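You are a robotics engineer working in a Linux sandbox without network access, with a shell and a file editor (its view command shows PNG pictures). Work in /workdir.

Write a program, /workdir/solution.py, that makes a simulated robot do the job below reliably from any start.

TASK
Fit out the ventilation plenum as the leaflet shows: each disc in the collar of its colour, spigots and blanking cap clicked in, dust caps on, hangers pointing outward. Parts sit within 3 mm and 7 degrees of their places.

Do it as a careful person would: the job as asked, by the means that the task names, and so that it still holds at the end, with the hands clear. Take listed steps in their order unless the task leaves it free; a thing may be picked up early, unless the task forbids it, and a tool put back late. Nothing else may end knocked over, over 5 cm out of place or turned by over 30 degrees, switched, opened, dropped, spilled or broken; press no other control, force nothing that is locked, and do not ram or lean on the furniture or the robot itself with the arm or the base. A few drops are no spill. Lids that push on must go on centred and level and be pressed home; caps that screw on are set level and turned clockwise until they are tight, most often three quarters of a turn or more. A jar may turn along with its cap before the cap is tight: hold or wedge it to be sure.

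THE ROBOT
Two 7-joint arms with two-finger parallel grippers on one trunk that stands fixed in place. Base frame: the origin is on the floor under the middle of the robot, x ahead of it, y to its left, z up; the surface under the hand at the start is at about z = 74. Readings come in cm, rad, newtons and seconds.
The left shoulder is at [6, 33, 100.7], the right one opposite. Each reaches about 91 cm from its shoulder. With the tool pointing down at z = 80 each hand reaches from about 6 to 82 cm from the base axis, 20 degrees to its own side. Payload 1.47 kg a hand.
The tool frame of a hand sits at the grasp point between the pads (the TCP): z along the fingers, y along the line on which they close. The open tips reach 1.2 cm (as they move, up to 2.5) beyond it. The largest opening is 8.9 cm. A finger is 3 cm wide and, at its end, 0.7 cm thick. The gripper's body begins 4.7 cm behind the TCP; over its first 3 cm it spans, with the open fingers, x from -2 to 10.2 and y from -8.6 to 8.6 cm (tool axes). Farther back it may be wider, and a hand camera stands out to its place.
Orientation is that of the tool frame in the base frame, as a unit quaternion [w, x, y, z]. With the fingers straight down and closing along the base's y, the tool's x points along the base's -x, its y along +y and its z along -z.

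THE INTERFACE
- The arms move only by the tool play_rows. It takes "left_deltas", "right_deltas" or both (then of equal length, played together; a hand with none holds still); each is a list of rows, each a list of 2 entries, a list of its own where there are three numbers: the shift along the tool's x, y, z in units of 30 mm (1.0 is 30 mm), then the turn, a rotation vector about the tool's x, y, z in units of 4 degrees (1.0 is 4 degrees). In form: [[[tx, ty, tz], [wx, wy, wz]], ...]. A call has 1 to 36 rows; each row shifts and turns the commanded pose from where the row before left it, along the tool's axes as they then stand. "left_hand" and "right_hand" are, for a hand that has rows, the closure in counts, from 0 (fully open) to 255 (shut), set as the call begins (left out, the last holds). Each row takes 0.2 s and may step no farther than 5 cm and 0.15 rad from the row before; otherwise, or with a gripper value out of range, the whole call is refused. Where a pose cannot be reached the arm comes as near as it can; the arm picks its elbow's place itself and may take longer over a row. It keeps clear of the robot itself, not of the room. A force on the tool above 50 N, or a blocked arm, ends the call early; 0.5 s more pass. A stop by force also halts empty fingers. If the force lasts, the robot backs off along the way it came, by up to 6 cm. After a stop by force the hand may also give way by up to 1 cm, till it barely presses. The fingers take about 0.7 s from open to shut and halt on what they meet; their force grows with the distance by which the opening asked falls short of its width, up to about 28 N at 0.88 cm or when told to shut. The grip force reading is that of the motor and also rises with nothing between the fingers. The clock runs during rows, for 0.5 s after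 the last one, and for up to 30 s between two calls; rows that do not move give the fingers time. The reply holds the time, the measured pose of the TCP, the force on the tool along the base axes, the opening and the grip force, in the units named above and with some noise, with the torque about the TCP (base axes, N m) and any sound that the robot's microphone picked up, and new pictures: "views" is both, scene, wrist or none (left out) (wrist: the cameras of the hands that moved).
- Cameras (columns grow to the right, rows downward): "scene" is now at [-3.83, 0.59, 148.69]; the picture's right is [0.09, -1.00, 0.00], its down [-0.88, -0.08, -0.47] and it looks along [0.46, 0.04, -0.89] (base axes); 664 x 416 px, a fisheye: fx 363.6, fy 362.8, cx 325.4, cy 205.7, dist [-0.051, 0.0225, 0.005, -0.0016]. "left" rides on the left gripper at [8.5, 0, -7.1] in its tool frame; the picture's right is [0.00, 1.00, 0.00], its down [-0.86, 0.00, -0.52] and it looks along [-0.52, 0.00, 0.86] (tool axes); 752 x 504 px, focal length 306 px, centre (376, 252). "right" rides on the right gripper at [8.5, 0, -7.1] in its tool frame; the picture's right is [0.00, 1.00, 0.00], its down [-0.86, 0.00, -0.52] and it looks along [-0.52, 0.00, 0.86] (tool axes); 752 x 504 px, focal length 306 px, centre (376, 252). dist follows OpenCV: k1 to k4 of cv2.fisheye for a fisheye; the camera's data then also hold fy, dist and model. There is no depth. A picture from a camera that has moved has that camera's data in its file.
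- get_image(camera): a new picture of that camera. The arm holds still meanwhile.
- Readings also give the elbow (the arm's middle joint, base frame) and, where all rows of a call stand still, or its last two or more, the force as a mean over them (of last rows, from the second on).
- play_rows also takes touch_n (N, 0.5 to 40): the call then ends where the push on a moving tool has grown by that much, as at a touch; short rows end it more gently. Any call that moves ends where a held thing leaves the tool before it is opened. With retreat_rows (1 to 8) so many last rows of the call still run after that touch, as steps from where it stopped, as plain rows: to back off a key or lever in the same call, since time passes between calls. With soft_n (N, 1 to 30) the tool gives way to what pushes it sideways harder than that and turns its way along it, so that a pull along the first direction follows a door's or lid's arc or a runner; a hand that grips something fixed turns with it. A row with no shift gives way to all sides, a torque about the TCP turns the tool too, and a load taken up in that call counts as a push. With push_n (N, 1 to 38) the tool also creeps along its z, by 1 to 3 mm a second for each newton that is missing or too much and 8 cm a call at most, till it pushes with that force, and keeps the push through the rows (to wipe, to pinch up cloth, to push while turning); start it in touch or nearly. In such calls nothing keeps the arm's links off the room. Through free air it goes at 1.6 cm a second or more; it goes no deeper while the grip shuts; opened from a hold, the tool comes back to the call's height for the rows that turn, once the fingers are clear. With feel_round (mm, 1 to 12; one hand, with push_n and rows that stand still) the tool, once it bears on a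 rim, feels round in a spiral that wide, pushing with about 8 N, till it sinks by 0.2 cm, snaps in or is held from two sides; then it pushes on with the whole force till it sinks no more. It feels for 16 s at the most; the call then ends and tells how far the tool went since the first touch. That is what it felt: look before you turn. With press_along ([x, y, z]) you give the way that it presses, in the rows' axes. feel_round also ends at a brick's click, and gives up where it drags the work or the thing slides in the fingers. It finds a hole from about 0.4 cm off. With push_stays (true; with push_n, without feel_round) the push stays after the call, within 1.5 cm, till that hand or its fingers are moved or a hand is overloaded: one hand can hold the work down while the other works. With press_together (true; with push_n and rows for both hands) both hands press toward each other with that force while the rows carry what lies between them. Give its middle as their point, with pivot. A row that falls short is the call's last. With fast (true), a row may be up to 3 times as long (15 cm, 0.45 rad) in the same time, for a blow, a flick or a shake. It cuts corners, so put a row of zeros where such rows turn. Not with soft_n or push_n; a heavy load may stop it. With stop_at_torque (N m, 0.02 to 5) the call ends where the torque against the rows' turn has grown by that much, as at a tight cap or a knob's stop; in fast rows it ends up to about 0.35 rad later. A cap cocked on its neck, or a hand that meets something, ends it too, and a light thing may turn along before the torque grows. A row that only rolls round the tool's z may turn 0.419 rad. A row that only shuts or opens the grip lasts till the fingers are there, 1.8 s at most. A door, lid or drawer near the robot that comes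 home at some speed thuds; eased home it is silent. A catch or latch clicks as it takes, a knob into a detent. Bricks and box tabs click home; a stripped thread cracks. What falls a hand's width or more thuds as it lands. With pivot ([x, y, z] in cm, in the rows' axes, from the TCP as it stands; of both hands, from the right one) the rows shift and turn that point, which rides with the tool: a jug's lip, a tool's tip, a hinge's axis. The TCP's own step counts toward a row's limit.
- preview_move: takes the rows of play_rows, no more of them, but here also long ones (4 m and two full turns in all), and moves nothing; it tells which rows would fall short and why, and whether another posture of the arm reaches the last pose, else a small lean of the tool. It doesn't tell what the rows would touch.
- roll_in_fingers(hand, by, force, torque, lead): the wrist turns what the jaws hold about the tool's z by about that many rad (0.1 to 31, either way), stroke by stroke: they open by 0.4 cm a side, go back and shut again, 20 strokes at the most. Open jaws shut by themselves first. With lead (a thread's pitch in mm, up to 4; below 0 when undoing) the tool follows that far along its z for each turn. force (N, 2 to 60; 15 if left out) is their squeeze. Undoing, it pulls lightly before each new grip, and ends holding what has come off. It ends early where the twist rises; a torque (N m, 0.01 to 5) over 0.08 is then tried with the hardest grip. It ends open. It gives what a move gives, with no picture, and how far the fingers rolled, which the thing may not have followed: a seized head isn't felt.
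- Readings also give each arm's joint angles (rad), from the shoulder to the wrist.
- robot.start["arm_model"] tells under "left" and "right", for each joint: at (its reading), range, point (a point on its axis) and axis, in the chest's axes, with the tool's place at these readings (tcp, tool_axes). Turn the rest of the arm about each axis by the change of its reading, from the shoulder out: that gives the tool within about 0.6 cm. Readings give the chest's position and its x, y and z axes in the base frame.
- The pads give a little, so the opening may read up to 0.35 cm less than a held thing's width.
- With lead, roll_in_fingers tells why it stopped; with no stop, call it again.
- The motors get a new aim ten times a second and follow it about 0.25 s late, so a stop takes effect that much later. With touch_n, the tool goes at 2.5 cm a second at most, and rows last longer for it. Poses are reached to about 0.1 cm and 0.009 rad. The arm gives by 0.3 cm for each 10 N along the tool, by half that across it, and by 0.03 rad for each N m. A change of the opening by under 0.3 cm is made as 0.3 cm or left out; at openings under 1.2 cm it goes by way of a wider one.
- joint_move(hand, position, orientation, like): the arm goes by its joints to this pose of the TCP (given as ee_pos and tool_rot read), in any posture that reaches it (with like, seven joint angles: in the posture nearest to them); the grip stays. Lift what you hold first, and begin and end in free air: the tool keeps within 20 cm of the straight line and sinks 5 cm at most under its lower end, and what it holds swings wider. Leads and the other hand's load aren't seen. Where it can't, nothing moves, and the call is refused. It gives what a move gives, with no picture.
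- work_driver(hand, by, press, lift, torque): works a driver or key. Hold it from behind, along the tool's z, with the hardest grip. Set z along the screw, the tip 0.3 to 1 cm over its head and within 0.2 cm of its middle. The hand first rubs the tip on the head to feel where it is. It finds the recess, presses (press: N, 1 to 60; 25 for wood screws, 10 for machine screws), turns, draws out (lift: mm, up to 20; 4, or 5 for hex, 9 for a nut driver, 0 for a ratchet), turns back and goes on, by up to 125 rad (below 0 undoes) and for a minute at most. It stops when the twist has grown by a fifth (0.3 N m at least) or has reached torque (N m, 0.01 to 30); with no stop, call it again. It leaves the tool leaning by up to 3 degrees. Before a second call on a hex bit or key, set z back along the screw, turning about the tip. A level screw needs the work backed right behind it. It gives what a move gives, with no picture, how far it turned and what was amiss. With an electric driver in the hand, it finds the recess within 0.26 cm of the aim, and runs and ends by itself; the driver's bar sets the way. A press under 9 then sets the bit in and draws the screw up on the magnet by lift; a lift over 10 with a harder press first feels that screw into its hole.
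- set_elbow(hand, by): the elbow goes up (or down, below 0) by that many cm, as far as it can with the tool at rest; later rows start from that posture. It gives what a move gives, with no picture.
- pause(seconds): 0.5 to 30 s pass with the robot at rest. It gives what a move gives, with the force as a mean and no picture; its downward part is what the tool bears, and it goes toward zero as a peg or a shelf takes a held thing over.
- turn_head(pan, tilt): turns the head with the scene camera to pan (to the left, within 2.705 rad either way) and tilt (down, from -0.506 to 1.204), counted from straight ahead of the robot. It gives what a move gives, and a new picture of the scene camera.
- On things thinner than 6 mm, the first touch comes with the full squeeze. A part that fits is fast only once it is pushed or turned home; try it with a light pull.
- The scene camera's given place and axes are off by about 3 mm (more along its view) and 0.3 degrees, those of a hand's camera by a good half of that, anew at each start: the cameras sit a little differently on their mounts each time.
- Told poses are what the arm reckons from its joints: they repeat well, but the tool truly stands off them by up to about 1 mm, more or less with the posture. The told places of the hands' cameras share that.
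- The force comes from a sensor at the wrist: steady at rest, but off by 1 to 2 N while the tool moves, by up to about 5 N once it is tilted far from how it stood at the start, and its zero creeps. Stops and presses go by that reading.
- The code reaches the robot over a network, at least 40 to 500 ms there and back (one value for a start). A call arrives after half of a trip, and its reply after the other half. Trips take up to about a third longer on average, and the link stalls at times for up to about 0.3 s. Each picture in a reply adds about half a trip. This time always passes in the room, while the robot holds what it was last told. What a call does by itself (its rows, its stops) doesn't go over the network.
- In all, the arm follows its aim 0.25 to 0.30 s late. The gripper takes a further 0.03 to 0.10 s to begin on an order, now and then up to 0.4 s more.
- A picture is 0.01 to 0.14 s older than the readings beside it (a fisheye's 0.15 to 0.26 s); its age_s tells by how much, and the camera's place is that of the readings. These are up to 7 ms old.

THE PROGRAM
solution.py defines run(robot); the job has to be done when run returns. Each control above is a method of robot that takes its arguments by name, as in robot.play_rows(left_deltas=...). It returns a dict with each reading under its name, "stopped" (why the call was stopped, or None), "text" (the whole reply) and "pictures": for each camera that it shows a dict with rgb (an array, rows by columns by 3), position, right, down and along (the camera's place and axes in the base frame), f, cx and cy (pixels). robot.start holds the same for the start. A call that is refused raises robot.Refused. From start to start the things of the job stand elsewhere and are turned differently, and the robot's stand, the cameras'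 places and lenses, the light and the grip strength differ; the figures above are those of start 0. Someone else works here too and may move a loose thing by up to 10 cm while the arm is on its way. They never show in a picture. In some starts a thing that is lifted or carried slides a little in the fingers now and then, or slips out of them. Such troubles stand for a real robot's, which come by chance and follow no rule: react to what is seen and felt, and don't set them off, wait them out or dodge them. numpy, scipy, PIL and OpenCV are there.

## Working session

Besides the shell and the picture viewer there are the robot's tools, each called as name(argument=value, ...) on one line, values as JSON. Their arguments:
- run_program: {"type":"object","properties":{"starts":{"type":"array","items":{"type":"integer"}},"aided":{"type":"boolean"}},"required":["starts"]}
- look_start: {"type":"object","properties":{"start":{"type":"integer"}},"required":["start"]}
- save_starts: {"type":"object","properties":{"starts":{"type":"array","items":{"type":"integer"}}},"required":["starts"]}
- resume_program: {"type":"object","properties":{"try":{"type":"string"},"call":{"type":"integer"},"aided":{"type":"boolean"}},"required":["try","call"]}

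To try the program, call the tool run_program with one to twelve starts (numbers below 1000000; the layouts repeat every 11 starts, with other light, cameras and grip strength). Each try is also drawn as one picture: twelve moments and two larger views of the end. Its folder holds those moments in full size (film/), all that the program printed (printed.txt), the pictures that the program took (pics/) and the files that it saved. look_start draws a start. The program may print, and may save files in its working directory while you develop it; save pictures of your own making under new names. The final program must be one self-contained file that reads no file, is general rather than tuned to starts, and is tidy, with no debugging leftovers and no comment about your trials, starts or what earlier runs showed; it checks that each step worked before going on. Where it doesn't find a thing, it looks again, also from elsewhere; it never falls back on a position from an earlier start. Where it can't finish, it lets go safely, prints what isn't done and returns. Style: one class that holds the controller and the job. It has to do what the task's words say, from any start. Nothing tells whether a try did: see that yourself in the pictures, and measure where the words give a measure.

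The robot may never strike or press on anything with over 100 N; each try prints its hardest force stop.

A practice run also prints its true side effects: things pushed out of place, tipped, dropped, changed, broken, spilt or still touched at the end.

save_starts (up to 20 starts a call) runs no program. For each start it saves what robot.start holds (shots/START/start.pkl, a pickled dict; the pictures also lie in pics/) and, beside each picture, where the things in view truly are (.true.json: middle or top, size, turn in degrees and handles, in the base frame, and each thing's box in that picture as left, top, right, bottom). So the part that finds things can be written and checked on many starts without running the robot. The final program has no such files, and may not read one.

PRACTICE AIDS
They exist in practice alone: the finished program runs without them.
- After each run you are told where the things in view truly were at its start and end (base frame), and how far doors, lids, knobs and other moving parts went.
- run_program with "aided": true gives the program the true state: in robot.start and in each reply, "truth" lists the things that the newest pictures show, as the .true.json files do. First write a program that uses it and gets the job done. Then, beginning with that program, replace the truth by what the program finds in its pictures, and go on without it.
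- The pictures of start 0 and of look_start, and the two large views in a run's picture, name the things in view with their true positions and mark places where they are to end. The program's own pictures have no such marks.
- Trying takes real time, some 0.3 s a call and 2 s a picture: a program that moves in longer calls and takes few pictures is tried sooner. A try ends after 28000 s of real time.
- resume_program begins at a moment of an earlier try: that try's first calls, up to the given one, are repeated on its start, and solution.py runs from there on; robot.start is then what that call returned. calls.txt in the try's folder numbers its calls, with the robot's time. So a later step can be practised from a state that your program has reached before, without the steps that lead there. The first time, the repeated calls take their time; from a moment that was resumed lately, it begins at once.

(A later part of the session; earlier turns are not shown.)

```bash
cd /workdir; sed -n 245,400p runs/018_start4/log.txt | grep -v '\. get_' | cut -c1-220
```

```text
 113  295.9 = do_step: None cpu 30.6
 113  295.9 righting(rec)
 113  295.9 = righting: plan(20.2 left orange disc (64.47,11.36,74.04 y16 t0.0) -> (38.45,-20.75,77.58 y-76 t100.0) VIA w1.2 lean 30) cpu 1.8
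 113  295.9 CHAOS disc
 113  295.9  pick(plan(20.2 left orange disc (64.47,11.36,74.04 y16 t0.0) -> (38.45,-20.75,77.58 y-76 t100.0) VIA w1.2 lean 30))
 113  295.9   park()
 114  301.7    . play right=[12] > r [ 31.24 -38.1  110.91] F[0.0, -0.3, 0.1] w5.43 q[ 0.3 -0.8 -0.3  2.2 -0.2  1.7  0. ] e[-10. -39. 125.] 
 115  304.9   . play left=[11] left_hand=182 > l [65.19 14.24 87.1 ] F[-0.2, 0.2, -0.5] w2.6 q[-0.3  0.7  0.6  1.5  0.1  1.1  1.4] e[ 29.  37. 119.] 
 115  304.9   locate(orange disc (64.47,11.36,74.04 y16 t0.0))
 116  304.9    fit (64.47,11.36,74.04 y16 t0.0) -> (64.48,11.30,73.95 y16 t0.1) sup 0.65
 116  304.9    fit (64.48,11.40,74.04 y16 t0.0) -> (64.51,11.41,74.04 y16 t0.0) sup 0.63
 116  304.9   TRUE err [-0.09  0.11  0.04] yaw 0.1 tilt 0.0/0
 117  307.4   . play left=[4] > l [64.73 12.23 82.54] F[0.0, 0.1, -0.2] w2.6 q[-0.3  0.8  0.6  1.5  0.1  0.9  1.5] e[ 30.  37. 118.] 
 118  310.5   . play left=[11] touch_n=6 > l [64.78 12.29 77.59] F[0.0, 0.1, -0.4] w2.6 
 119  312.1   . play left=[1] left_hand=254 > l [64.78 12.29 77.63] F[0.0, 0.2, -0.2] w1.25 
 119  312.1  = pick: (38.45,-20.75,77.58 y-76 t100.0) cpu 0.2
 119  312.1  set_down((38.45,-20.75,77.58 y-76 t100.0))
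 120  316.8   . play left=[22] > l [ 36.44 -20.4   87.34] F[0.3, 0.0, 0.7] w1.25 q[ 1.1  0.9  0.4  1.4 -1.3  1.7  2.3] e[ 15.   9. 116.] left hand out of reach, approached as far as the arm can: row 18 (row 18: the arm w
 120  316.8  !! set_down: RuntimeError('the arm falls short')
 120  316.8 set_down((64.51,11.41,74.04 y16 t0.0))
 121  321.6  . play left=[19] > l [64.78 12.21 81.74] F[0.0, 0.1, -0.1] w1.25 q[-0.3  0.8  0.6  1.5  0.1  0.9  1.5] e[ 30.  37. 117.] 
 122  325.0  . play left=[12] touch_n=4 > l [64.77 12.32 77.64] F[0.1, 0.2, 0.1] w1.25 stopped in row 12 (left hand): the force on the tool changed by as much as was asked; the commanded pose now lies on the row's line, 
 122  325.0  let_go((64.51,11.41,74.04 y16 t0.0), 0)
 123  326.3   . play left=[1] left_hand=182 > l [64.76 12.31 77.64] F[0.1, 0.2, 0.0] w2.52 
 124  327.9   . play left=[3] > l [64.69 12.34 87.62] F[0.0, 0.2, -0.8] w2.52 q[-0.3  0.7  0.7  1.5  0.1  1.   1.5] e[ 29.  37. 120.] 
 124  327.9  = let_go: orange disc (64.51,11.41,74.04 y16 t0.0) cpu 0.0
 124  327.9 righting(rec)
 124  327.9 = righting: plan(19.4 left purple disc (71.00,39.78,73.99 y27 t0.0) -> (42.28,-8.13,77.73 y-53 t100.0) VIA w1.2 lean 30) cpu 0.2
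 124  327.9 CHAOS disc
 124  327.9  pick(plan(19.4 left purple disc (71.00,39.78,73.99 y27 t0.0) -> (42.28,-8.13,77.73 y-53 t100.0) VIA w1.2 lean 30))
 125  330.5   . play left=[7] left_hand=182 > l [70.45 42.64 86.77] F[0.5, 0.5, -0.8] w2.52 q[-0.7  0.8  0.5  1.3  0.2  1.1  1.4] e[ 27.  46. 117.] 
 125  330.5   locate(purple disc (71.00,39.78,73.99 y27 t0.0))
 126  330.5    fit (71.00,39.78,73.99 y27 t0.0) -> (71.07,39.66,73.87 y27 t0.3) sup 0.71
 126  330.5    fit (71.08,39.86,74.04 y27 t0.0) -> (71.04,39.83,74.03 y27 t0.0) sup 0.64
 126  330.5   TRUE err [-0.06  0.03  0.03] yaw 0.3 tilt 0.0/0
 127  333.0   . play left=[4] > l [70.88 40.71 82.59] F[0.1, 0.2, -0.2] w2.52 q[-0.6  0.9  0.5  1.3  0.2  1.   1.4] e[ 28.  46. 116.] 
 128  336.5   . play left=[12] touch_n=6 > l [70.86 40.82 77.71] F[0.1, 0.1, -0.2] w2.52 
 129  337.9   . play left=[1] left_hand=254 > l [70.85 40.8  77.73] F[-0.2, 0.3, 0.0] w1.25 
 129  337.9  = pick: (42.28,-8.13,77.73 y-53 t100.0) cpu 0.2
 129  337.9  set_down((42.28,-8.13,77.73 y-53 t100.0))
 130  344.1   . play left=[26] > l [ 39.49 -10.7   81.97] F[-0.1, 0.2, 0.7] w1.25 q[ 1.   1.   0.5  1.5 -1.3  1.8  2.5] e[ 19.   9. 114.] 
 131  347.3   . play left=[11] touch_n=4 > l [ 39.39 -10.61  77.07] F[0.0, 0.0, 0.9] w1.25 
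 131  347.3   let_go((42.28,-8.13,77.73 y-53 t100.0), 4)
 132  348.7    . play left=[1] left_hand=182 > l [ 39.4  -10.62  77.1 ] F[0.1, -0.1, 1.0] w2.52 
 133  350.7    . play left=[5] > l [ 36.52 -12.94  88.48] F[0.0, 0.2, 0.6] w2.52 q[ 1.   0.9  0.5  1.4 -1.3  2.   2.5] e[ 17.  10. 116.] 
 133  350.7   = let_go: purple disc (42.28,-8.13,77.73 y-53 t100.0) cpu 0.0
 133  350.7 do_step(disc)
 133  350.7  look_around(disc)
 134  352.3   . play left=[3] > l [ 36.49 -12.9   97.59] F[0.6, -0.1, 0.8] w2.52 q[ 1.   0.7  0.5  1.4 -1.2  2.   2.3] e[ 15.  12. 119.] 
 135  356.6   . play left=[16] left_hand=0 > l [ 39.68 -12.    99.52] F[-0.4, 0.1, -0.3] w8.89 q[-0.3  0.9  1.6  1.7 -0.7  1.3 -0.7] e[ 29.  34. 120.] 
 137  359.6   . play left=[6] left_hand=0 > l [ 43.78 -11.53  99.5 ] F[-0.4, 0.3, 0.4] w8.89 q[-0.2  0.5  1.3  1.8 -0.6  1.   0.4] e[ 22.  32. 125.] 
 139  362.5   . play left=[6] left_hand=0 > l [44.82 -7.66 99.53] F[-0.3, 0.2, -0.3] w8.89 q[ 0.1  0.4  1.   1.7 -0.6  1.2  1.6] e[ 19.  28. 127.] 
 140  362.5   take_stock([3], arr(600, 370), arr(600, 370), disc)
 140  362.5   = take_stock: None cpu 8.4
 140  362.5   parts 16 red dust cap (29.69,6.62,74.07 y44 t0.0); grey spigot (64.27,-2.28,74.08 y-1 t0.0); red dust cap (35.26,-33.11,74.04 y174 t0.0); purple disc (41.25,-8.98,76.05 y-9 t135.0); green disc (32.71,-8.53,
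 140  362.5  = look_around: None cpu 8.6
 140  362.5  plan([5])
 140  362.5   detour(rec, [1])
 140  362.5   = detour: plan(inf) cpu 0.6
 140  362.5   righting(rec)
 140  362.5   = righting: plan(21.5 right purple disc (41.25,-8.98,76.05 y-9 t135.0) -> (68.74,-17.51,77.12 y170 t50.0) VIA w5.0 lean 19) cpu 1.2
 140  362.5  = plan: plan(21.5 right purple disc (41.25,-8.98,76.05 y-9 t135.0) -> (68.74,-17.51,77.12 y170 t50.0) VIA w5.0 lean 19) cpu 1.8
 140  362.5  pick(plan(21.5 right purple disc (41.25,-8.98,76.05 y-9 t135.0) -> (68.74,-17.51,77.12 y170 t50.0) VIA w5.0 lean 19))
 140  362.5   park()
 141  376.1    . play left=[9] > l [ 30.97  38.04 111.1 ] F[-0.1, 0.0, -0.5] w8.89 q[-0.2 -0.7 -0.   2.2 -0.   1.6 -0.2] e[-10.  30. 126.] 
 142  379.7   . play right=[13] right_hand=71 > r [ 41.12 -11.    87.39] F[0.2, -0.2, 0.4] w6.45 q[ 0.  -0.1  0.4  2.5  0.6  0.7  2.2] e[  7. -31. 130.] 
 142  379.7   locate(purple disc (41.25,-8.98,76.05 y-9 t135.0))
 143  379.7    fit (41.15,-8.88,76.05 y-9 t135.0) -> (41.29,-8.70,75.73 y-10 t135.8) sup 0.63
 143  379.7   TRUE err [ 0.04  0.27 -0.26] yaw -14.1 tilt 135.8/137
 143  379.7  !! pick: RuntimeError('there is no room for the fingers')
 143  379.7  look_around(disc)
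 144  382.0   . play right=[3] > r [ 41.08 -10.99  97.48] F[0.2, -0.1, -0.2] w6.45 q[-0.  -0.3  0.4  2.4  0.5  1.   2.3] e[  1. -31. 130.] 
 145  385.5   . play right=[12] right_hand=0 > r [44.26 -9.6  99.45] F[-0.1, 0.0, -0.3] w8.89 q[ 0.2 -0.3  0.4  2.3 -0.1  0.9  0.6] e[  3. -32. 130.] 
 147  388.4   . play right=[6] right_hand=0 > r [42.02 -6.19 99.58] F[0.1, 0.0, 0.0] w8.89 q[ 0.4 -0.2  0.1  2.3  0.2  0.9 -0.8] e[  4. -33. 130.] 
 149  391.2   . play right=[6] right_hand=0 > r [38.1  -7.24 99.54] F[0.2, -0.3, -0.2] w8.89 q[ 0.5 -0.2  0.   2.1  0.3  1.3 -2. ] e[  7. -33. 130.] 
 150  391.2   take_stock([3], arr(600, 370), arr(600, 370), disc)
 150  391.2   = take_stock: None cpu 8.8
 150  391.2   parts 16 red dust cap (29.69,6.62,74.07 y44 t0.0); grey spigot (64.27,-2.28,74.08 y-1 t0.0); red dust cap (35.26,-33.11,74.04 y174 t0.0); purple disc (41.20,-8.96,75.98 y-9 t135.0); green disc (32.67,-8.49,
 150  391.2  = look_around: None cpu 9.0
 150  391.2  plan([5])
 150  391.2   detour(rec, [1])
 150  391.2   = detour: plan(inf) cpu 0.6
 150  391.2   righting(rec)
 150  391.2   = righting: plan(24.4 right purple disc (41.20,-8.96,75.98 y-9 t135.0) -> (68.74,-17.51,77.12 y170 t50.0) VIA w5.0 lean 19) cpu 1.2
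 150  391.2  = plan: plan(24.4 right purple disc (41.20,-8.96,75.98 y-9 t135.0) -> (68.74,-17.51,77.12 y170 t50.0) VIA w5.0 lean 19) cpu 1.9
 150  391.2  pick(plan(24.4 right purple disc (41.20,-8.96,75.98 y-9 t135.0) -> (68.74,-17.51,77.12 y170 t50.0) VIA w5.0 lean 19))
 151  408.2   . play right=[23] right_hand=71 > r [ 41.   -10.91  87.24] F[-0.1, 0.2, -0.2] w6.4 q[ 0.1 -0.1  0.4  2.5  0.6  0.7  2.2] e[  7. -31. 130.] 
 151  408.2   locate(purple disc (41.20,-8.96,75.98 y-9 t135.0))
 152  408.2    fit (41.20,-8.86,75.98 y-9 t135.0) -> (41.34,-8.68,75.67 y-9 t135.9) sup 0.62
 152  408.2   TRUE err [ 0.09  0.29 -0.32] yaw -12.5 tilt 135.9/137
 152  408.2  !! pick: RuntimeError('there is no room for the fingers')
 152  408.2  look_around(disc)
 153  410.4   . play right=[3] > r [ 41.02 -10.89  98.31] F[0.2, 0.0, 0.0] w6.4 q[ 0.1 -0.3  0.3  2.4  0.5  1.   2.3] e[  2. -32. 130.] 
 154  412.9   . play right=[7] right_hand=0 > r [ 41.81 -12.85  99.53] F[-0.2, 0.2, 0.0] w8.89 q[ 0.1 -0.2  0.5  2.1 -0.2  1.2  1.9] e[  5. -31. 130.] 
 156  415.7   . play right=[6] right_hand=0 > r [44.2  -9.6  99.45] F[0.2, -0.2, 0.0] w8.89 q[ 0.3 -0.3  0.3  2.3 -0.1  0.9  0.7] e[  3. -32. 130.] 
 158  418.6   . play right=[6] right_hand=0 > r [41.96 -6.18 99.57] F[0.4, -0.3, -0.4] w8.89 q[ 0.5 -0.2  0.1  2.3  0.2  0.9 -0.8] e[  4. -34. 130.] 
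 159  418.6   take_stock([3], arr(600, 370), arr(600, 370), disc)
 159  418.6   = take_stock: None cpu 9.3
 159  418.6   parts 16 red dust cap (29.69,6.62,74.07 y44 t0.0); grey spigot (64.27,-2.28,74.08 y-1 t0.0); red dust cap (35.26,-33.11,74.04 y174 t0.0); purple disc (41.19,-8.98,75.98 y66 t135.2); green disc (32.66,-8.53,
 159  418.6  = look_around: None cpu 9.5
 159  418.6  plan([5])
 159  418.6   detour(rec, [1])
 159  418.6   = detour: plan(inf) cpu 0.6
 159  418.6   righting(rec)
 159  418.6   = righting: plan(27.5 right purple disc (41.19,-8.98,75.98 y66 t135.2) -> (68.74,-17.51,77.12 y100 t50.0) VIA w5.0 lean 19) cpu 1.3
 159  418.6  = plan: plan(27.5 right purple disc (41.19,-8.98,75.98 y66 t135.2) -> (68.74,-17.51,77.12 y100 t50.0) VIA w5.0 lean 19) cpu 2.0
 159  418.6  pick(plan(27.5 right purple disc (41.19,-8.98,75.98 y66 t135.2) -> (68.74,-17.51,77.12 y100 t50.0) VIA w5.0 lean 19))
 160  435.2   . play right=[18] right_hand=71 > r [ 40.98 -10.94  87.26] F[0.3, 0.0, 0.2] w6.4 q[ 0.1 -0.1  0.3  2.5  0.6  0.7  2.2] e[  7. -31. 130.] 
 160  435.2   locate(purple disc (41.19,-8.98,75.98 y66 t135.2))
 161  435.2    fit (41.19,-8.88,75.98 y66 t135.2) -> (41.34,-8.70,75.70 y66 t135.8) sup 0.61
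 161  435.2   TRUE err [ 0.09  0.26 -0.29] yaw 1.8 tilt 135.8/137
 161  435.2  !! pick: RuntimeError('there is no room for the fingers')
 161  435.2  look_around(disc)
 162  437.5   . play right=[3] > r [ 40.97 -11.01  97.96] F[0.1, -0.6, -0.2] w6.4 q[ 0.1 -0.3  0.3  2.4  0.5  1.   2.3] e[  1. -32. 130.] 
 163  440.3   . play right=[9] right_hand=0 > r [ 43.55 -11.53  99.52] F[0.4, -0.1, -0.1] w8.89 q[ 0.2 -0.2  0.4  2.2 -0.2  1.1  1.3] e[  4. -31. 130.] 
 165  443.3   . play right=[6] right_hand=0 > r [43.62 -7.61 99.5 ] F[0.2, -0.2, -0.2] w8.89 q[ 0.4 -0.3  0.2  2.3  0.1  0.8 -0. ] e[  3. -33. 130.] 
 167  446.1   . play right=[6] right_hand=0 > r [39.74 -6.05 99.6 ] F[0.5, -0.3, 0.1] w8.89 q[ 0.6 -0.2 -0.   2.2  0.3  1.1 -1.4] e[  5. -34. 130.] 
 168  446.1   take_stock([3], arr(600, 370), arr(600, 370), disc)
 168  446.1   = take_stock: None cpu 10.8
 168  446.1   parts 16 red dust cap (29.69,6.62,74.07 y44 t0.0); grey spigot (64.27,-2.28,74.08 y-1 t0.0); red dust cap (35.26,-33.11,74.04 y174 t0.0); purple disc (41.18,-8.96,75.92 y65 t135.2); green disc (32.67,-8.51,
 168  446.1  = look_around: None cpu 11.0
 168  446.1  plan([5])
 168  446.1   detour(rec, [1])
 168  446.1   = detour: plan(inf) cpu 0.7
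 168  446.1   righting(rec)
 168  446.1   = righting: plan(30.5 right purple disc (41.18,-8.96,75.92 y65 t135.2) -> (68.74,-17.51,77.12 y100 t50.0) VIA w5.0 lean 19) cpu 1.5
 168  446.1  = plan: plan(30.5 right purple disc (41.18,-8.96,75.92 y65 t135.2) -> (68.74,-17.51,77.12 y100 t50.0) VIA w5.0 lean 19) cpu 2.3
 168  446.1  pick(plan(30.5 right purple disc (41.18,-8.96,75.92 y65 t135.2) -> (68.74,-17.51,77.12 y100 t50.0) VIA w5.0 lean 19))
 169  465.1   . play right=[21] right_hand=71 > r [ 40.95 -10.94  87.22] F[0.4, -0.8, 0.1] w6.4 q[ 0.1 -0.1  0.4  2.5  0.6  0.6  2.2] e[  7. -31. 130.] 
 169  465.1   locate(purple disc (41.18,-8.96,75.92 y65 t135.2))
 170  465.1    fit (41.28,-8.86,75.92 y65 t135.2) -> (41.36,-8.66,75.64 y66 t135.8) sup 0.64
 170  465.1   TRUE err [ 0.11  0.3  -0.35] yaw 1.8 tilt 135.8/137
 170  465.1  !! pick: RuntimeError('there is no room for the fingers')
 170  465.1  look_around(disc)
 171  467.5   . play right=[3] > r [ 40.93 -10.98  97.45] F[0.5, -0.8, -0.6] w6.4 q[ 0.1 -0.3  0.3  2.4  0.5  1.   2.3] e[  1. -32. 130.] 
 172  470.9   . play right=[12] right_hand=0 > r [44.22 -9.45 99.59] F[0.0, 0.2, 0.2] w8.89 q[ 0.3 -0.2  0.3  2.3 -0.1  0.9  0.7] e[  3. -32. 130.] 
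 174  473.8   . play right=[6] right_hand=0 > r [41.98 -6.25 99.54] F[0.3, 0.1, -0.2] w8.89 q[ 0.5 -0.2  0.   2.3  0.2  0.9 -0.7] e[  4. -34. 130.] 
```

```bash
cd /workdir; sed -n 400,440p runs/018_start4/log.txt | grep -v '\. get_' | cut -c1-200; echo ...; sed -n 636,790p runs/018_start4/log.txt | grep -v '\. get_\|left_hand=0\|right_hand=0' | cut -c1-250
```

```text
 174  473.8   . play right=[6] right_hand=0 > r [41.98 -6.25 99.54] F[0.3, 0.1, -0.2] w8.89 q[ 0.5 -0.2  0.   2.3  0.2  0.9 -0.7] e[  4. -34. 130.] 
 176  476.7   . play right=[6] right_hand=0 > r [37.91 -7.18 99.48] F[0.3, 0.1, -0.1] w8.89 q[ 0.6 -0.2 -0.1  2.1  0.3  1.3 -2. ] e[  7. -33. 131.] 
 177  476.7   take_stock([3], arr(600, 370), arr(600, 370), disc)
 177  476.7   = take_stock: None cpu 10.3
 177  476.7   parts 16 red dust cap (29.69,6.62,74.07 y44 t0.0); grey spigot (64.27,-2.28,74.08 y-1 t0.0); red dust cap (35.26,-33.11,74.04 y174 t0.0); purple disc (41.19,-8.97,75.95 y-8 t135.5); gree
 177  476.7  = look_around: None cpu 10.6
 177  476.7  plan([5])
 177  476.7   detour(rec, [1])
 177  476.7   = detour: plan(inf) cpu 0.5
 177  476.7   righting(rec)
 177  476.7   = righting: plan(inf) cpu 0.0
 177  476.7   way_out(rec)
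 177  476.7   = way_out: drag(17.5 right (41.19,-8.97,75.95 y-8 t135.5) -> (35.19,-18.97,75.95 y-8 t135.5)) cpu 0.3
 177  476.7  = plan: drag(17.5 right (41.19,-8.97,75.95 y-8 t135.5) -> (35.19,-18.97,75.95 y-8 t135.5)) cpu 0.9
 177  476.7  drag(drag(17.5 right (41.19,-8.97,75.95 y-8 t135.5) -> (35.19,-18.97,75.95 y-8 t135.5)))
 178  492.9   . play right=[16] right_hand=254 > r [40.62 -9.54 90.04] F[0.3, -0.1, -0.2] w0.0 q[ 0.4 -0.1  0.2  2.3  0.   0.9  0.9] e[  8. -31. 130.] 
 178  492.9   locate(purple disc (41.19,-8.97,75.95 y-8 t135.5))
 179  492.9    fit (41.19,-8.97,75.95 y-8 t135.5) -> (41.14,-8.96,75.85 y-9 t135.8) sup 0.73
 179  492.9   TRUE err [-0.09 -0.01 -0.14] yaw -12.9 tilt 135.8/137
 180  495.2   . play right=[3] > r [40.52 -9.43 84.94] F[0.2, 0.0, -0.4] w0.0 q[ 0.4  0.   0.2  2.4 -0.1  0.7  1. ] e[ 10. -30. 130.] 
 181  498.9   . play right=[14] touch_n=3 > r [40.5  -9.35 79.9 ] F[-0.2, 0.0, 0.6] w0.0 stopped in row 13 (right hand): the force on the tool changed by as much as was asked; the commanded pose now l
 182  502.7   . play right=[14] push_n=5 > r [ 34.5  -19.28  77.56] F[0.5, -0.3, 0.4] w0.0 
 183  504.4   . play right=[3] > r [ 34.45 -19.25  85.56] F[0.8, 0.2, -0.2] w0.0 q[ 0.4 -0.4  0.1  2.8  0.   0.7  0.8] e[  0. -34. 130.] 
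 183  504.4  look_around(disc)
 184  505.9   . play right=[3] > r [ 34.58 -19.26  97.2 ] F[0.5, 0.0, 0.2] w0.0 q[ 0.4 -0.6  0.1  2.5  0.   1.1  0.8] e[ -4. -36. 128.] 
 185  508.3   . play right=[7] right_hand=0 > r [ 35.33 -23.07  99.52] F[0.5, 0.0, 0.5] w8.89 q[ 0.1 -0.6  0.4  2.4 -0.1  1.3  1.8] e[ -6. -32. 128.] 
 187  511.4   . play right=[6] right_hand=0 > r [ 38.07 -20.09  99.56] F[0.4, -0.2, 0.0] w8.89 q[ 0.4 -0.6  0.1  2.6 -0.1  1.   0.7] e[ -6. -37. 127.] 
 189  514.2   . play right=[6] right_hand=0 > r [ 36.51 -16.38  99.52] F[0.5, -0.1, -0.1] w8.89 q[ 0.8 -0.6 -0.3  2.6 -0.1  1.  -0.5] e[ -3. -44. 127.] 
 190  514.2   take_stock([3], arr(600, 370), arr(600, 370), disc)
 190  514.2   = take_stock: None cpu 9.9
 190  514.2   parts 16 grey spigot (43.92,-38.21,74.06 y1 t0.0); purple disc (40.89,-11.67,75.92 y-85 t135.3); green disc (32.66,-8.54,74.02 y53 t0.0); red dust cap (44.37,-16.48,74.03 y161 t0.0); red
 190  514.2  = look_around: None cpu 10.1
 190  514.2  plan([5])
 190  514.2  = plan: plan(0.5 left green disc (32.66,-8.54,74.02 y53 t0.0) -> (51.95,17.49,81.54 y30 t0.0) seat w1.2 lean 0) cpu 0.5
 190  514.2  pick(plan(0.5 left green disc (32.66,-8.54,74.02 y53 t0.0) -> (51.95,17.49,81.54 y30 t0.0) seat w1.2 lean 0))
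...
 263  683.4   parts 12 red dust cap (44.37,-16.48,74.03 y161 t0.0); red dust cap (35.25,-33.11,74.02 y-4 t0.0); purple disc (51.43,-36.99,75.87 y117 t135.4); grey spigot (43.91,-38.19,74.06 y-0 t0.0)
 263  683.4  = look_around: None cpu 3.7
 263  683.4  plan([1])
 263  683.4   detour(rec, [1])
 263  683.4   = detour: plan(inf) cpu 0.7
 263  683.4   righting(rec)
 263  683.4   = righting: plan(15.2 right purple disc (51.43,-36.99,75.87 y117 t135.4) -> (68.73,-17.46,77.07 y134 t30.0) VIA w5.0 lean 35) cpu 0.8
 263  683.4  = plan: plan(15.2 right purple disc (51.43,-36.99,75.87 y117 t135.4) -> (68.73,-17.46,77.07 y134 t30.0) VIA w5.0 lean 35) cpu 1.6
 263  683.4  pick(plan(15.2 right purple disc (51.43,-36.99,75.87 y117 t135.4) -> (68.73,-17.46,77.07 y134 t30.0) VIA w5.0 lean 35))
 263  683.4   park()
 264  691.4    . play right=[6] > r [ 30.94 -37.89 110.96] F[0.3, 0.2, -0.3] w8.89 q[ 0.5 -0.8 -0.4  2.2 -0.3  1.7  0.2] e[-10. -43. 124.] 
 265  694.1    . join  > r [ 30.94 -38.   110.96] F[0.4, 0.0, -0.1] w8.89 
 266  697.0   . play right=[9] right_hand=71 > r [ 54.8  -38.37  86.6 ] F[0.9, 0.4, 0.7] w6.4 q[-0.2  0.7  0.   1.4  0.1  1.7  0.2] e[ 28. -37. 120.] 
 266  697.0   locate(purple disc (51.43,-36.99,75.87 y117 t135.4))
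 267  697.0    fit (51.13,-36.89,75.87 y117 t135.4) -> (51.18,-36.81,75.85 y118 t137.6) sup 0.34
 267  697.0   !! locate: RuntimeError('the part is not where it was')
 267  697.0  !! pick: RuntimeError('the part is not where it was')
 267  697.0  look_around(disc)
 268  699.4   . play right=[3] > r [ 54.67 -38.39  98.75] F[0.4, -0.1, -1.0] w6.4 q[-0.2  0.6  0.   1.1  0.1  2.   0.3] e[ 27. -37. 121.] 
 274  707.4   take_stock([3], arr(600, 370), arr(600, 370), disc)
 274  707.4   = take_stock: None cpu 4.1
 274  707.4   parts 12 red dust cap (44.37,-16.48,74.03 y161 t0.0); red dust cap (35.25,-33.11,74.02 y-4 t0.0); purple disc (51.46,-37.01,75.88 y118 t135.5); grey spigot (43.91,-38.21,74.04 y-2 t0.0)
 274  707.4  = look_around: None cpu 4.4
 274  707.4  plan([1])
 274  707.4   detour(rec, [1])
 274  707.4   = detour: plan(inf) cpu 0.7
 274  707.4   righting(rec)
 274  707.4   = righting: plan(18.2 right purple disc (51.46,-37.01,75.88 y118 t135.5) -> (68.73,-17.46,77.07 y134 t30.0) VIA w5.0 lean 36) cpu 0.9
 274  707.4  = plan: plan(18.2 right purple disc (51.46,-37.01,75.88 y118 t135.5) -> (68.73,-17.46,77.07 y134 t30.0) VIA w5.0 lean 36) cpu 1.8
 274  707.4  pick(plan(18.2 right purple disc (51.46,-37.01,75.88 y118 t135.5) -> (68.73,-17.46,77.07 y134 t30.0) VIA w5.0 lean 36))
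 275  717.9   . play right=[14] right_hand=71 > r [ 54.68 -38.37  86.34] F[0.8, 0.0, 0.1] w6.4 q[ 0.1  0.7 -0.3  1.4  0.3  1.7  0.1] e[ 29. -33. 119.] 
 275  717.9   locate(purple disc (51.46,-37.01,75.88 y118 t135.5))
 276  717.9    fit (51.16,-36.81,75.88 y118 t135.5) -> (51.15,-36.82,75.82 y118 t137.1) sup 0.35
 276  717.9   !! locate: RuntimeError('the part is not where it was')
 276  717.9  !! pick: RuntimeError('the part is not where it was')
 276  717.9  look_around(disc)
 277  720.5   . play right=[3] > r [ 54.65 -38.43  96.88] F[0.7, 0.3, -1.4] w6.4 q[ 0.   0.7 -0.3  1.2  0.3  2.   0.1] e[ 28. -34. 121.] 
 283  729.6   take_stock([3], arr(600, 370), arr(600, 370), disc)
 283  729.6   = take_stock: None cpu 4.1
 283  729.6   parts 12 red dust cap (44.37,-16.48,74.03 y161 t0.0); red dust cap (35.25,-33.11,74.02 y-4 t0.0); purple disc (51.44,-37.01,75.93 y117 t135.2); grey spigot (43.91,-38.19,74.06 y1 t0.0)
 283  729.6  = look_around: None cpu 4.4
 283  729.6  plan([1])
 283  729.6   detour(rec, [1])
 283  729.6   = detour: plan(inf) cpu 0.8
 283  729.6   righting(rec)
 283  729.6   = righting: plan(21.2 right purple disc (51.44,-37.01,75.93 y117 t135.2) -> (68.73,-17.46,77.07 y134 t30.0) VIA w5.0 lean 35) cpu 0.9
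 283  729.6  = plan: plan(21.2 right purple disc (51.44,-37.01,75.93 y117 t135.2) -> (68.73,-17.46,77.07 y134 t30.0) VIA w5.0 lean 35) cpu 1.8
 283  729.6  pick(plan(21.2 right purple disc (51.44,-37.01,75.93 y117 t135.2) -> (68.73,-17.46,77.07 y134 t30.0) VIA w5.0 lean 35))
 283  729.6   park()
 284  738.5    . play right=[6] > r [ 30.99 -37.91 111.03] F[0.3, 0.3, -0.6] w8.89 q[ 0.4 -0.8 -0.3  2.2 -0.2  1.7  0.1] e[-10. -41. 124.] 
 285  740.3    . join  > r [ 30.98 -37.98 110.99] F[0.4, 0.5, -0.5] w8.89 
 286  743.2   . play right=[9] right_hand=71 > r [ 54.59 -38.42  86.47] F[0.7, 0.6, -0.3] w6.4 q[-0.2  0.7  0.   1.4  0.1  1.7  0.2] e[ 28. -37. 120.] 
 286  743.2   locate(purple disc (51.44,-37.01,75.93 y117 t135.2))
 287  743.2    fit (51.24,-36.91,75.93 y117 t135.2) -> (51.30,-36.91,75.95 y118 t137.8) sup 0.38
 287  743.2   !! locate: RuntimeError('the part is not where it was')
 287  743.2  !! pick: RuntimeError('the part is not where it was')
 287  743.2  look_around(disc)
 288  745.6   . play right=[3] > r [ 54.56 -38.43  97.93] F[0.2, 0.1, -0.5] w6.4 q[-0.2  0.6  0.   1.2  0.1  2.   0.2] e[ 27. -37. 122.] 
 294  754.0   take_stock([3], arr(600, 370), arr(600, 370), disc)
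 294  754.0   = take_stock: None cpu 4.3
 294  754.0   parts 12 red dust cap (44.37,-16.48,74.03 y161 t0.0); red dust cap (35.25,-33.11,74.02 y-4 t0.0); purple disc (51.45,-37.02,75.92 y118 t135.4); grey spigot (43.90,-38.20,74.07 y1 t0.0)
 294  754.0  = look_around: None cpu 4.6
 294  754.0  plan([1])
 294  754.0   detour(rec, [1])
 294  754.0   = detour: plan(inf) cpu 0.8
 294  754.0   righting(rec)
 294  754.0   = righting: plan(24.2 right purple disc (51.45,-37.02,75.92 y118 t135.4) -> (68.73,-17.46,77.07 y134 t30.0) VIA w5.0 lean 35) cpu 1.0
 294  754.0  = plan: plan(24.2 right purple disc (51.45,-37.02,75.92 y118 t135.4) -> (68.73,-17.46,77.07 y134 t30.0) VIA w5.0 lean 35) cpu 1.9
 294  754.0  pick(plan(24.2 right purple disc (51.45,-37.02,75.92 y118 t135.4) -> (68.73,-17.46,77.07 y134 t30.0) VIA w5.0 lean 35))
 295  764.4   . play right=[12] right_hand=71 > r [ 54.64 -38.2   86.39] F[0.1, 0.5, -0.3] w6.4 q[ 0.1  0.7 -0.4  1.4  0.3  1.7  0.1] e[ 29. -33. 119.] 
 295  764.4   locate(purple disc (51.45,-37.02,75.92 y118 t135.4))
 296  764.4    fit (51.15,-36.92,75.92 y118 t135.4) -> (51.22,-36.86,75.97 y117 t135.1) sup 0.28
 296  764.4   !! locate: RuntimeError('the part is not where it was')
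 296  764.4  !! pick: RuntimeError('the part is not where it was')
 296  764.4  look_around(disc)
 297  766.8   . play right=[3] > r [ 54.62 -38.27  98.77] F[0.6, 0.1, -0.8] w6.4 q[ 0.   0.7 -0.3  1.1  0.3  2.   0.1] e[ 28. -34. 121.] 
 303  775.1   take_stock([3], arr(600, 370), arr(600, 370), disc)
 303  775.1   = take_stock: None cpu 4.4
 303  775.1   parts 12 red dust cap (44.37,-16.48,74.03 y161 t0.0); red dust cap (35.25,-33.11,74.02 y-4 t0.0); purple disc (51.44,-37.02,75.89 y118 t135.3); grey spigot (43.92,-38.20,74.06 y2 t0.0)
 303  775.1  = look_around: None cpu 4.7
 303  775.1  plan([1])
 303  775.1   detour(rec, [1])
 303  775.1   = detour: plan(inf) cpu 0.8
 303  775.1   righting(rec)
 303  775.1   = righting: plan(24.1 right purple disc (51.44,-37.02,75.89 y118 t135.3) -> (68.86,-18.19,77.41 y159 t70.0) VIA w5.0 lean 5) cpu 0.9
 303  775.1  = plan: plan(24.1 right purple disc (51.44,-37.02,75.89 y118 t135.3) -> (68.86,-18.19,77.41 y159 t70.0) VIA w5.0 lean 5) cpu 1.8
 303  775.1  pick(plan(24.1 right purple disc (51.44,-37.02,75.89 y118 t135.3) -> (68.86,-18.19,77.41 y159 t70.0) VIA w5.0 lean 5))
 304  785.5   . play right=[13] right_hand=71 > r [ 51.17 -36.84  86.84] F[0.0, 0.4, -0.5] w6.4 q[ 0.4  0.  -0.5  2.3 -0.   0.7  0.3] e[ 12. -33. 130.] 
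 304  785.5   locate(purple disc (51.44,-37.02,75.89 y118 t135.3))
 305  785.5    fit (51.44,-37.02,75.89 y118 t135.3) -> (51.32,-36.94,75.67 y118 t136.2) sup 0.69
 305  785.5   TRUE err [-0.19  0.05 -0.32] yaw -17.0 tilt 136.2/137
 306  788.1   . play right=[3] > r [ 51.37 -36.95  81.52] F[0.2, 0.7, 0.1] w6.4 q[ 0.4  0.2 -0.5  2.3  0.1  0.6  0.3] e[ 16. -31. 129.] 
 307  791.3   . play right=[11] touch_n=6 > r [ 51.38 -36.94  76.61] F[0.2, 0.5, -0.5] w6.4 
 308  793.3   . play right=[1] right_hand=254 > r [ 51.43 -36.96  76.62] F[0.3, 0.3, 0.0] w4.97 
 308  793.3  = pick: (68.86,-18.19,77.41 y159 t70.0) cpu 0.2
 308  793.3  set_down((68.86,-18.19,77.41 y159 t70.0))
 309  799.3   . play right=[25] > r [ 68.99 -18.98  81.8 ] F[0.1, 0.3, -0.6] w4.97 q[-0.2  1.2  0.2  1.   1.   1.5 -2.2] e[ 34. -38. 108.] 
 310  802.5   . play right=[11] touch_n=4 > r [ 68.98 -19.04  76.92] F[0.1, 0.3, -0.6] w4.97 
 310  802.5   let_go((68.86,-18.19,77.41 y159 t70.0), 4)
 311  803.8    . play right=[1] right_hand=71 > r [ 68.95 -19.05  76.89] F[0.0, 0.2, -0.5] w6.4 
 312  805.9    . play right=[5] > r [ 69.58 -22.73  88.21] F[0.1, -0.4, -0.7] w6.4 q[-0.3  1.1  0.1  1.   1.   1.7 -2.1] e[ 34. -39. 109.] 
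 312  805.9   = let_go: purple disc (68.86,-18.19,77.41 y159 t70.0) cpu 0.0
 312  805.9  look_around(disc)
 313  807.5   . play right=[3] > r [ 69.59 -22.73  98.21] F[0.2, 0.3, -0.9] w6.4 q[-0.3  1.   0.2  0.9  1.   1.8 -2. ] e[ 32. -40. 113.] 
 319  817.9   take_stock([3], arr(600, 370), arr(600, 370), disc)
 319  817.9   = take_stock: None cpu 4.4
 319  817.9   parts 12 red dust cap (44.37,-16.48,74.03 y161 t0.0); purple disc (69.20,-20.24,74.02 y53 t0.0); grey spigot (64.24,-2.25,74.05 y2 t0.0)
 319  817.9  = look_around: None cpu 4.6
 319  817.9  plan([1])
 319  817.9  = plan: plan(0.1 right purple disc (69.20,-20.24,74.02 y53 t0.0) -> (43.67,9.01,81.54 y30 t0.0) seat w1.2 lean 0) cpu 0.2
 319  817.9  pick(plan(0.1 right purple disc (69.20,-20.24,74.02 y53 t0.0) -> (43.67,9.01,81.54 y30 t0.0) seat w1.2 lean 0))
 320  825.4   . play right=[5] right_hand=182 > r [ 69.07 -20.22  87.08] F[0.0, 0.3, -0.5] w2.55 q[ 0.4  0.7 -0.3  1.3  0.2  1.1 -0.9] e[ 28. -25. 120.] 
 320  825.4   locate(purple disc (69.20,-20.24,74.02 y53 t0.0))
 321  825.4    fit (69.20,-20.24,74.02 y53 t0.0) -> (69.18,-20.30,73.90 y53 t0.6) sup 0.75
 321  825.4    fit (69.17,-20.19,74.04 y53 t0.0) -> (69.22,-20.25,74.04 y53 t0.0) sup 0.75
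 321  825.4   TRUE err [-0.08  0.05  0.04] yaw 0.2 tilt 0.0/0
 322  827.9   . play right=[3] > r [ 69.29 -20.25  82.17] F[0.3, 0.6, -0.3] w2.55 q[ 0.4  0.8 -0.3  1.4  0.2  1.  -0.9] e[ 29. -25. 118.] 
 323  831.4   . play right=[12] touch_n=6 > r [ 69.2  -20.19  77.11] F[0.5, 0.5, -0.4] w2.55 
 324  832.9   . play right=[1] right_hand=254 > r [ 69.22 -20.18  77.15] F[0.4, 0.4, -0.3] w1.25 
```

```bash
cd /workdir; export OMP_NUM_THREADS=1 OPENBLAS_NUM_THREADS=1; cat lib.py | head -40; cat tplan.py; ls shots | head -30; ls shots/0 shots/0/pics; python3 - <<'E'
import cv2,numpy as np,glob
ims=[]
for k in range(11):
    f=glob.glob(f'shots/{k}/pics/*scene.png')
    if f: ims.append(cv2.imread(f[0]))
ims=ims[:9]
cv2.imwrite('v.png',np.vstack([np.hstack(ims[i:i+3]) for i in (0,3,6)]))
E
```

```text
import glob,pickle,os,time,sys
exec(''.join(open(f).read() for f in sorted(glob.glob('/workdir/src/*.py'))))
np.set_printoptions(precision=2,suppress=True,linewidth=200)
def q2T(p,q):
    q=np.array(q,float);q/=np.linalg.norm(q);s=np.linalg.norm(q[1:]);return pose(p,q[1:]/max(s,1e-12)*2*math.atan2(s,q[0]))
def load(f,hand=None,mount=np.eye(4)):
    D=pickle.load(open(f,'rb'));st=D['st']
    hand=hand or min(('left','right'),key=lambda h:abs(np.linalg.norm(np.array(st[h+'_ee_pos'])-D['pic']['position'])-11.08))
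    v=develop(D['pic'],hand,q2T(st[hand+'_ee_pos'],st[hand+'_tool_rot']),st[hand+'_grip_width'],mount);v.rgb=D['pic']['rgb'];v.truth=D.get('truth');return v
def draw(v,items,c=None,w=400,h=400,S=3,others=(),mask=False):
    c=project(v,apply(items[0][1],items[0][0].middle)) if c is None else np.array(c)
    rgb=v.rgb.copy()
    if mask: rgb[~v.free,2]=120
    M=np.array([[S,0,w/2-c[0]*S],[0,S,h/2-c[1]*S]]);im=cv2.warpAffine(rgb,M,(w,h),flags=cv2.INTER_CUBIC)
    for b,T in items:
        t=edge_terms(v,b,T,others,1.5)
        for u,s in zip(project(v,t.points),t.support):
            q=np.int32(np.round(M@[u[0],u[1],1]))
            if 0<=q[0]<w-1 and 0<=q[1]<h-1: im[q[1]:q[1]+2,q[0]:q[0]+2]=(0,255,255) if s>.4 else (255,0,255)
    return im
def sheet(f,ims,cols):
    ims=list(ims)+[ims[0]*0]*(-len(ims)%cols)
    cv2.imwrite(f,np.vstack([np.hstack(ims[i:i+cols]) for i in range(0,len(ims),cols)])[:,:,::-1])
def yaw(T): return math.degrees(math.atan2(T[1,0],T[0,0]))
def truth_pose(t):
    n=t['name'];b=DISC if 'disc' in n else DUST_CAP if 'dust' in n else BLANKING_CAP if 'black' in n else SPIGOT if 'spig' in n else HANGER
    R=spin('z',t['yaw'])@spin('y',t['tilt']);return b,pose(t['centre'])@R@pose(-(b.middle if b is not HANGER else np.array([1.5,0,4.25])))
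def metas(d):
    out=[];f=open(d+'/meta.pkl','rb')
    while True:
        try: out.append(dict(pickle.load(f),i=len(out)))
        except EOFError: return out
def mview(d,m):
    import json
    f=min(glob.glob(f"{d}/pics/*_{m['hand']}.json"),key=lambda f:np.abs(np.array(json.load(open(f))['position'])-m['pic']['position']).sum()*100+abs(int(os.path.basename(f).split('_')[0])-m['n'])*.01)[:-4]+'png'
    pic=dict(m['pic'],rgb=cv2.imread(f)[:,:,::-1].copy());v=develop(pic,m['hand'],m['tool'],m['opening'],m['mounts'][m['hand']]);v.rgb=pic['rgb'];v.truth=m['truth']
    if m['hand'] in m['levels']: sort_colours(v,m['levels'][m['hand']])
    return v
def topview(v,T,r=3.2,S=50):
    g=(grid(np.arange(2*r*S),np.arange(2*r*S))/S-r)[:,::-1];P=apply(T,np.column_stack([g[:,0],-g[:,1],np.zeros(len(g))]));n=int(2*r*S)
from lib import *
# offline: survey from saved pictures, then plan the whole job with instant moves
class R: Refused=KeyError
def world(k):
    f=f'/workdir/w{k}.pkl';st=pickle.load(open(f'shots/{k}/start.pkl','rb'));r=R();r.start=st;J=PlenumJob(r)
    if not os.path.exists(f):
        vs=[load(f) for f in sorted(glob.glob(f'runs/005_start{k}/s_*.pkl'))]+[J.view_from(st['pictures'][h],h) for h in SIDES]
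        for h in SIDES:
            b=bench_level([v for v in vs if v.hand==h])
            for v in vs:
                if v.hand==h: sort_colours(v,b)
        T,m=calibrate(vs,find_plenum(vs),J.mounts);T[2,3]=74;J.plenum=Record(body=PLENUM,pose=T);J.bench=find_bench(vs,T);L=find_leaflet(vs,J.bench,J.plenum)
        J.fixtures=[J.plenum,Record(body=LEAFLET_ROOM,pose=L)];rack=find_things(vs,RACK_KIND,'wood',grown(J.bench,-3),74,J.fixtures)[0];J.fixtures.append(Record(body=RACK,pose=rack[0]))
        cols=collar_colours(vs,T);J.list_seats(cols);J.take_stock(vs,J.bench);print(k,len(J.parts),'rack',rack[1])
        pickle.dump((T,J.bench,L,rack[0],cols,[(p.name,p.colour,p.pose) for p in J.parts]),open(f,'wb'));J=PlenumJob(r)
    T,J.bench,L,rack,cols,parts=pickle.load(open(f,'rb'));J.plenum=Record(body=PLENUM,pose=T);J.fixtures=[J.plenum,Record(body=LEAFLET_ROOM,pose=L),Record(body=RACK,pose=rack)];J.list_seats(cols)
    J.parts=[new_part(n,c,P) for n,c,P in parts]
    for h,s in SIDES.items(): J.state[h+'_ee_pos']=[31,38*s,111];J.state[h+'_tool_rot']=quaternion_of(spin('z',180)@DOWN)
    return J
def scramble(seed):
    rng=np.random.default_rng(seed);J=world(seed%11);P=J.plenum.pose[:3,3].copy()
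    sh=np.r_[rng.choice([42.5,47.5,52.5,57.5,57.5,62.5]),rng.choice([-6,-1,4,9,14]),74]-P;sh[2]=0
    for f in J.fixtures+J.seats: f.pose=pose(sh)@f.pose
    P+=sh;J.fixtures[1].pose=pose(P+(rng.uniform(21.5,26.5),rng.uniform(-9,9),0))@spin('z',rng.uniform(-9,9))
    J.bench=region(grid((-21,44.5),(-65,65))+P[:2]);parts=J.parts;J.parts=[]
    for p in parts:
        h=height_map(J.things(),np.float32(0))
        for _ in range(5000):
            if p.name=='hanger':
                c=J.fixtures[2].pose[:3,3]+(*rng.normal(0,(13,12)),0);T=pose((*c[:2],74))@spin('z',rng.uniform(0,360))@p.kind.rests[0];o=apply(T,p.body.edges[:,0])
                if (lookup(h,cells_of(o))<o[:,2]).all() and o[:,0].min()>P[0]-20 and np.hypot(c[0]-6,abs(c[1])-33)<76 and lookup(h,cells_of(apply(T,grid([0],span(2,.5),np.arange(9))))).max()<76: break
            else:
                c=P+(rng.uniform(-19,25),rng.uniform(-53,53),0);T=pose((*c[:2],74))@spin('z',rng.uniform(0,360));gapmin=3.4 if rng.random()<.1 else 6
                if h[around(c,gapmin)].max()==0 and 22<np.hypot(c[0]-6,abs(c[1])-33)<78 and np.hypot(*c[:2])<95: break
        p.pose=T;J.parts.append(p)
    return J
def play(J,tag):
    t0=time.time();out=[];moves=0;fail=False
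    for name in KINDS:
        for i in range(30):
            seats=[s for s in J.seats if s.name==name and not s.part]
            if not seats or not any(p.name==name for p in J.parts): break
            try: p=J.plan(seats)
            except RuntimeError: out.append(f'NOPLAN {name} {[q.pose[:3,3]-J.plenum.pose[:3,3] for q in J.parts if q.name==name]}');fail=True;break
            moves+=1;part=p.source.part;J.hand=p.hand;J.tried.append(part.pose@p.grasp)
            if p.target is None:
                m0=middle_of(part);part.pose=laid_flat(part.kind,part.body,p.moves[-1]@part.pose,74);part.weighed=False
                out.append(f"DRAG {p.hand[0]} {p.cost:.0f} {np.round(m0[:2])}->{np.round(middle_of(part)[:2])} turn {yaw(p.moves[-1]):.0f}");continue
            lean=180-tilt_of(part.pose@p.grasp)
            if p.cost>3.5 or not p.target.seat: out.append(f"{part.name[:4]} {p.hand[0]} {p.cost:.0f} ({part.pose[0,3]:.0f},{part.pose[1,3]:.0f}) L{lean:.0f}"+('' if p.target.seat else f' VIA w{p.grip.width}'))
            part.pose=p.goal
            if p.target.seat: p.target.seat.part=part;J.parts=[q for q in J.parts if q is not part]
        else: out.append('LOOP');fail=True
        if fail: break
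    print(tag,'FAIL' if fail else 'ok',moves,round(time.time()-t0),'s:',' | '.join(out[:14]),flush=True)
    if fail:
        h=height_map(J.things(),np.float32(74));im=cv2.applyColorMap(((h-74)*20).clip(0,255).astype(np.uint8),cv2.COLORMAP_VIRIDIS);c=cells_of(middle_of([q for q in J.parts if q.name==name][0]))
        cv2.imwrite(f'v/fail{tag}.png',cv2.warpAffine(im,np.float32([[3,0,200-3*c[0]],[0,3,200-3*c[1]]]),(400,400),flags=0))
if __name__=='__main__':
    for k in map(int,sys.argv[1:]): play(world(k) if k<11 else scramble(k),k)
0
1
10
2
3
4
5
6
7
8
9
shots/0:
pics
start.pkl

shots/0/pics:
000_left.json
000_left.png
000_left.true.json
000_right.json
000_right.png
000_right.true.json
000_scene.json
000_scene.png
000_scene.true.json
```

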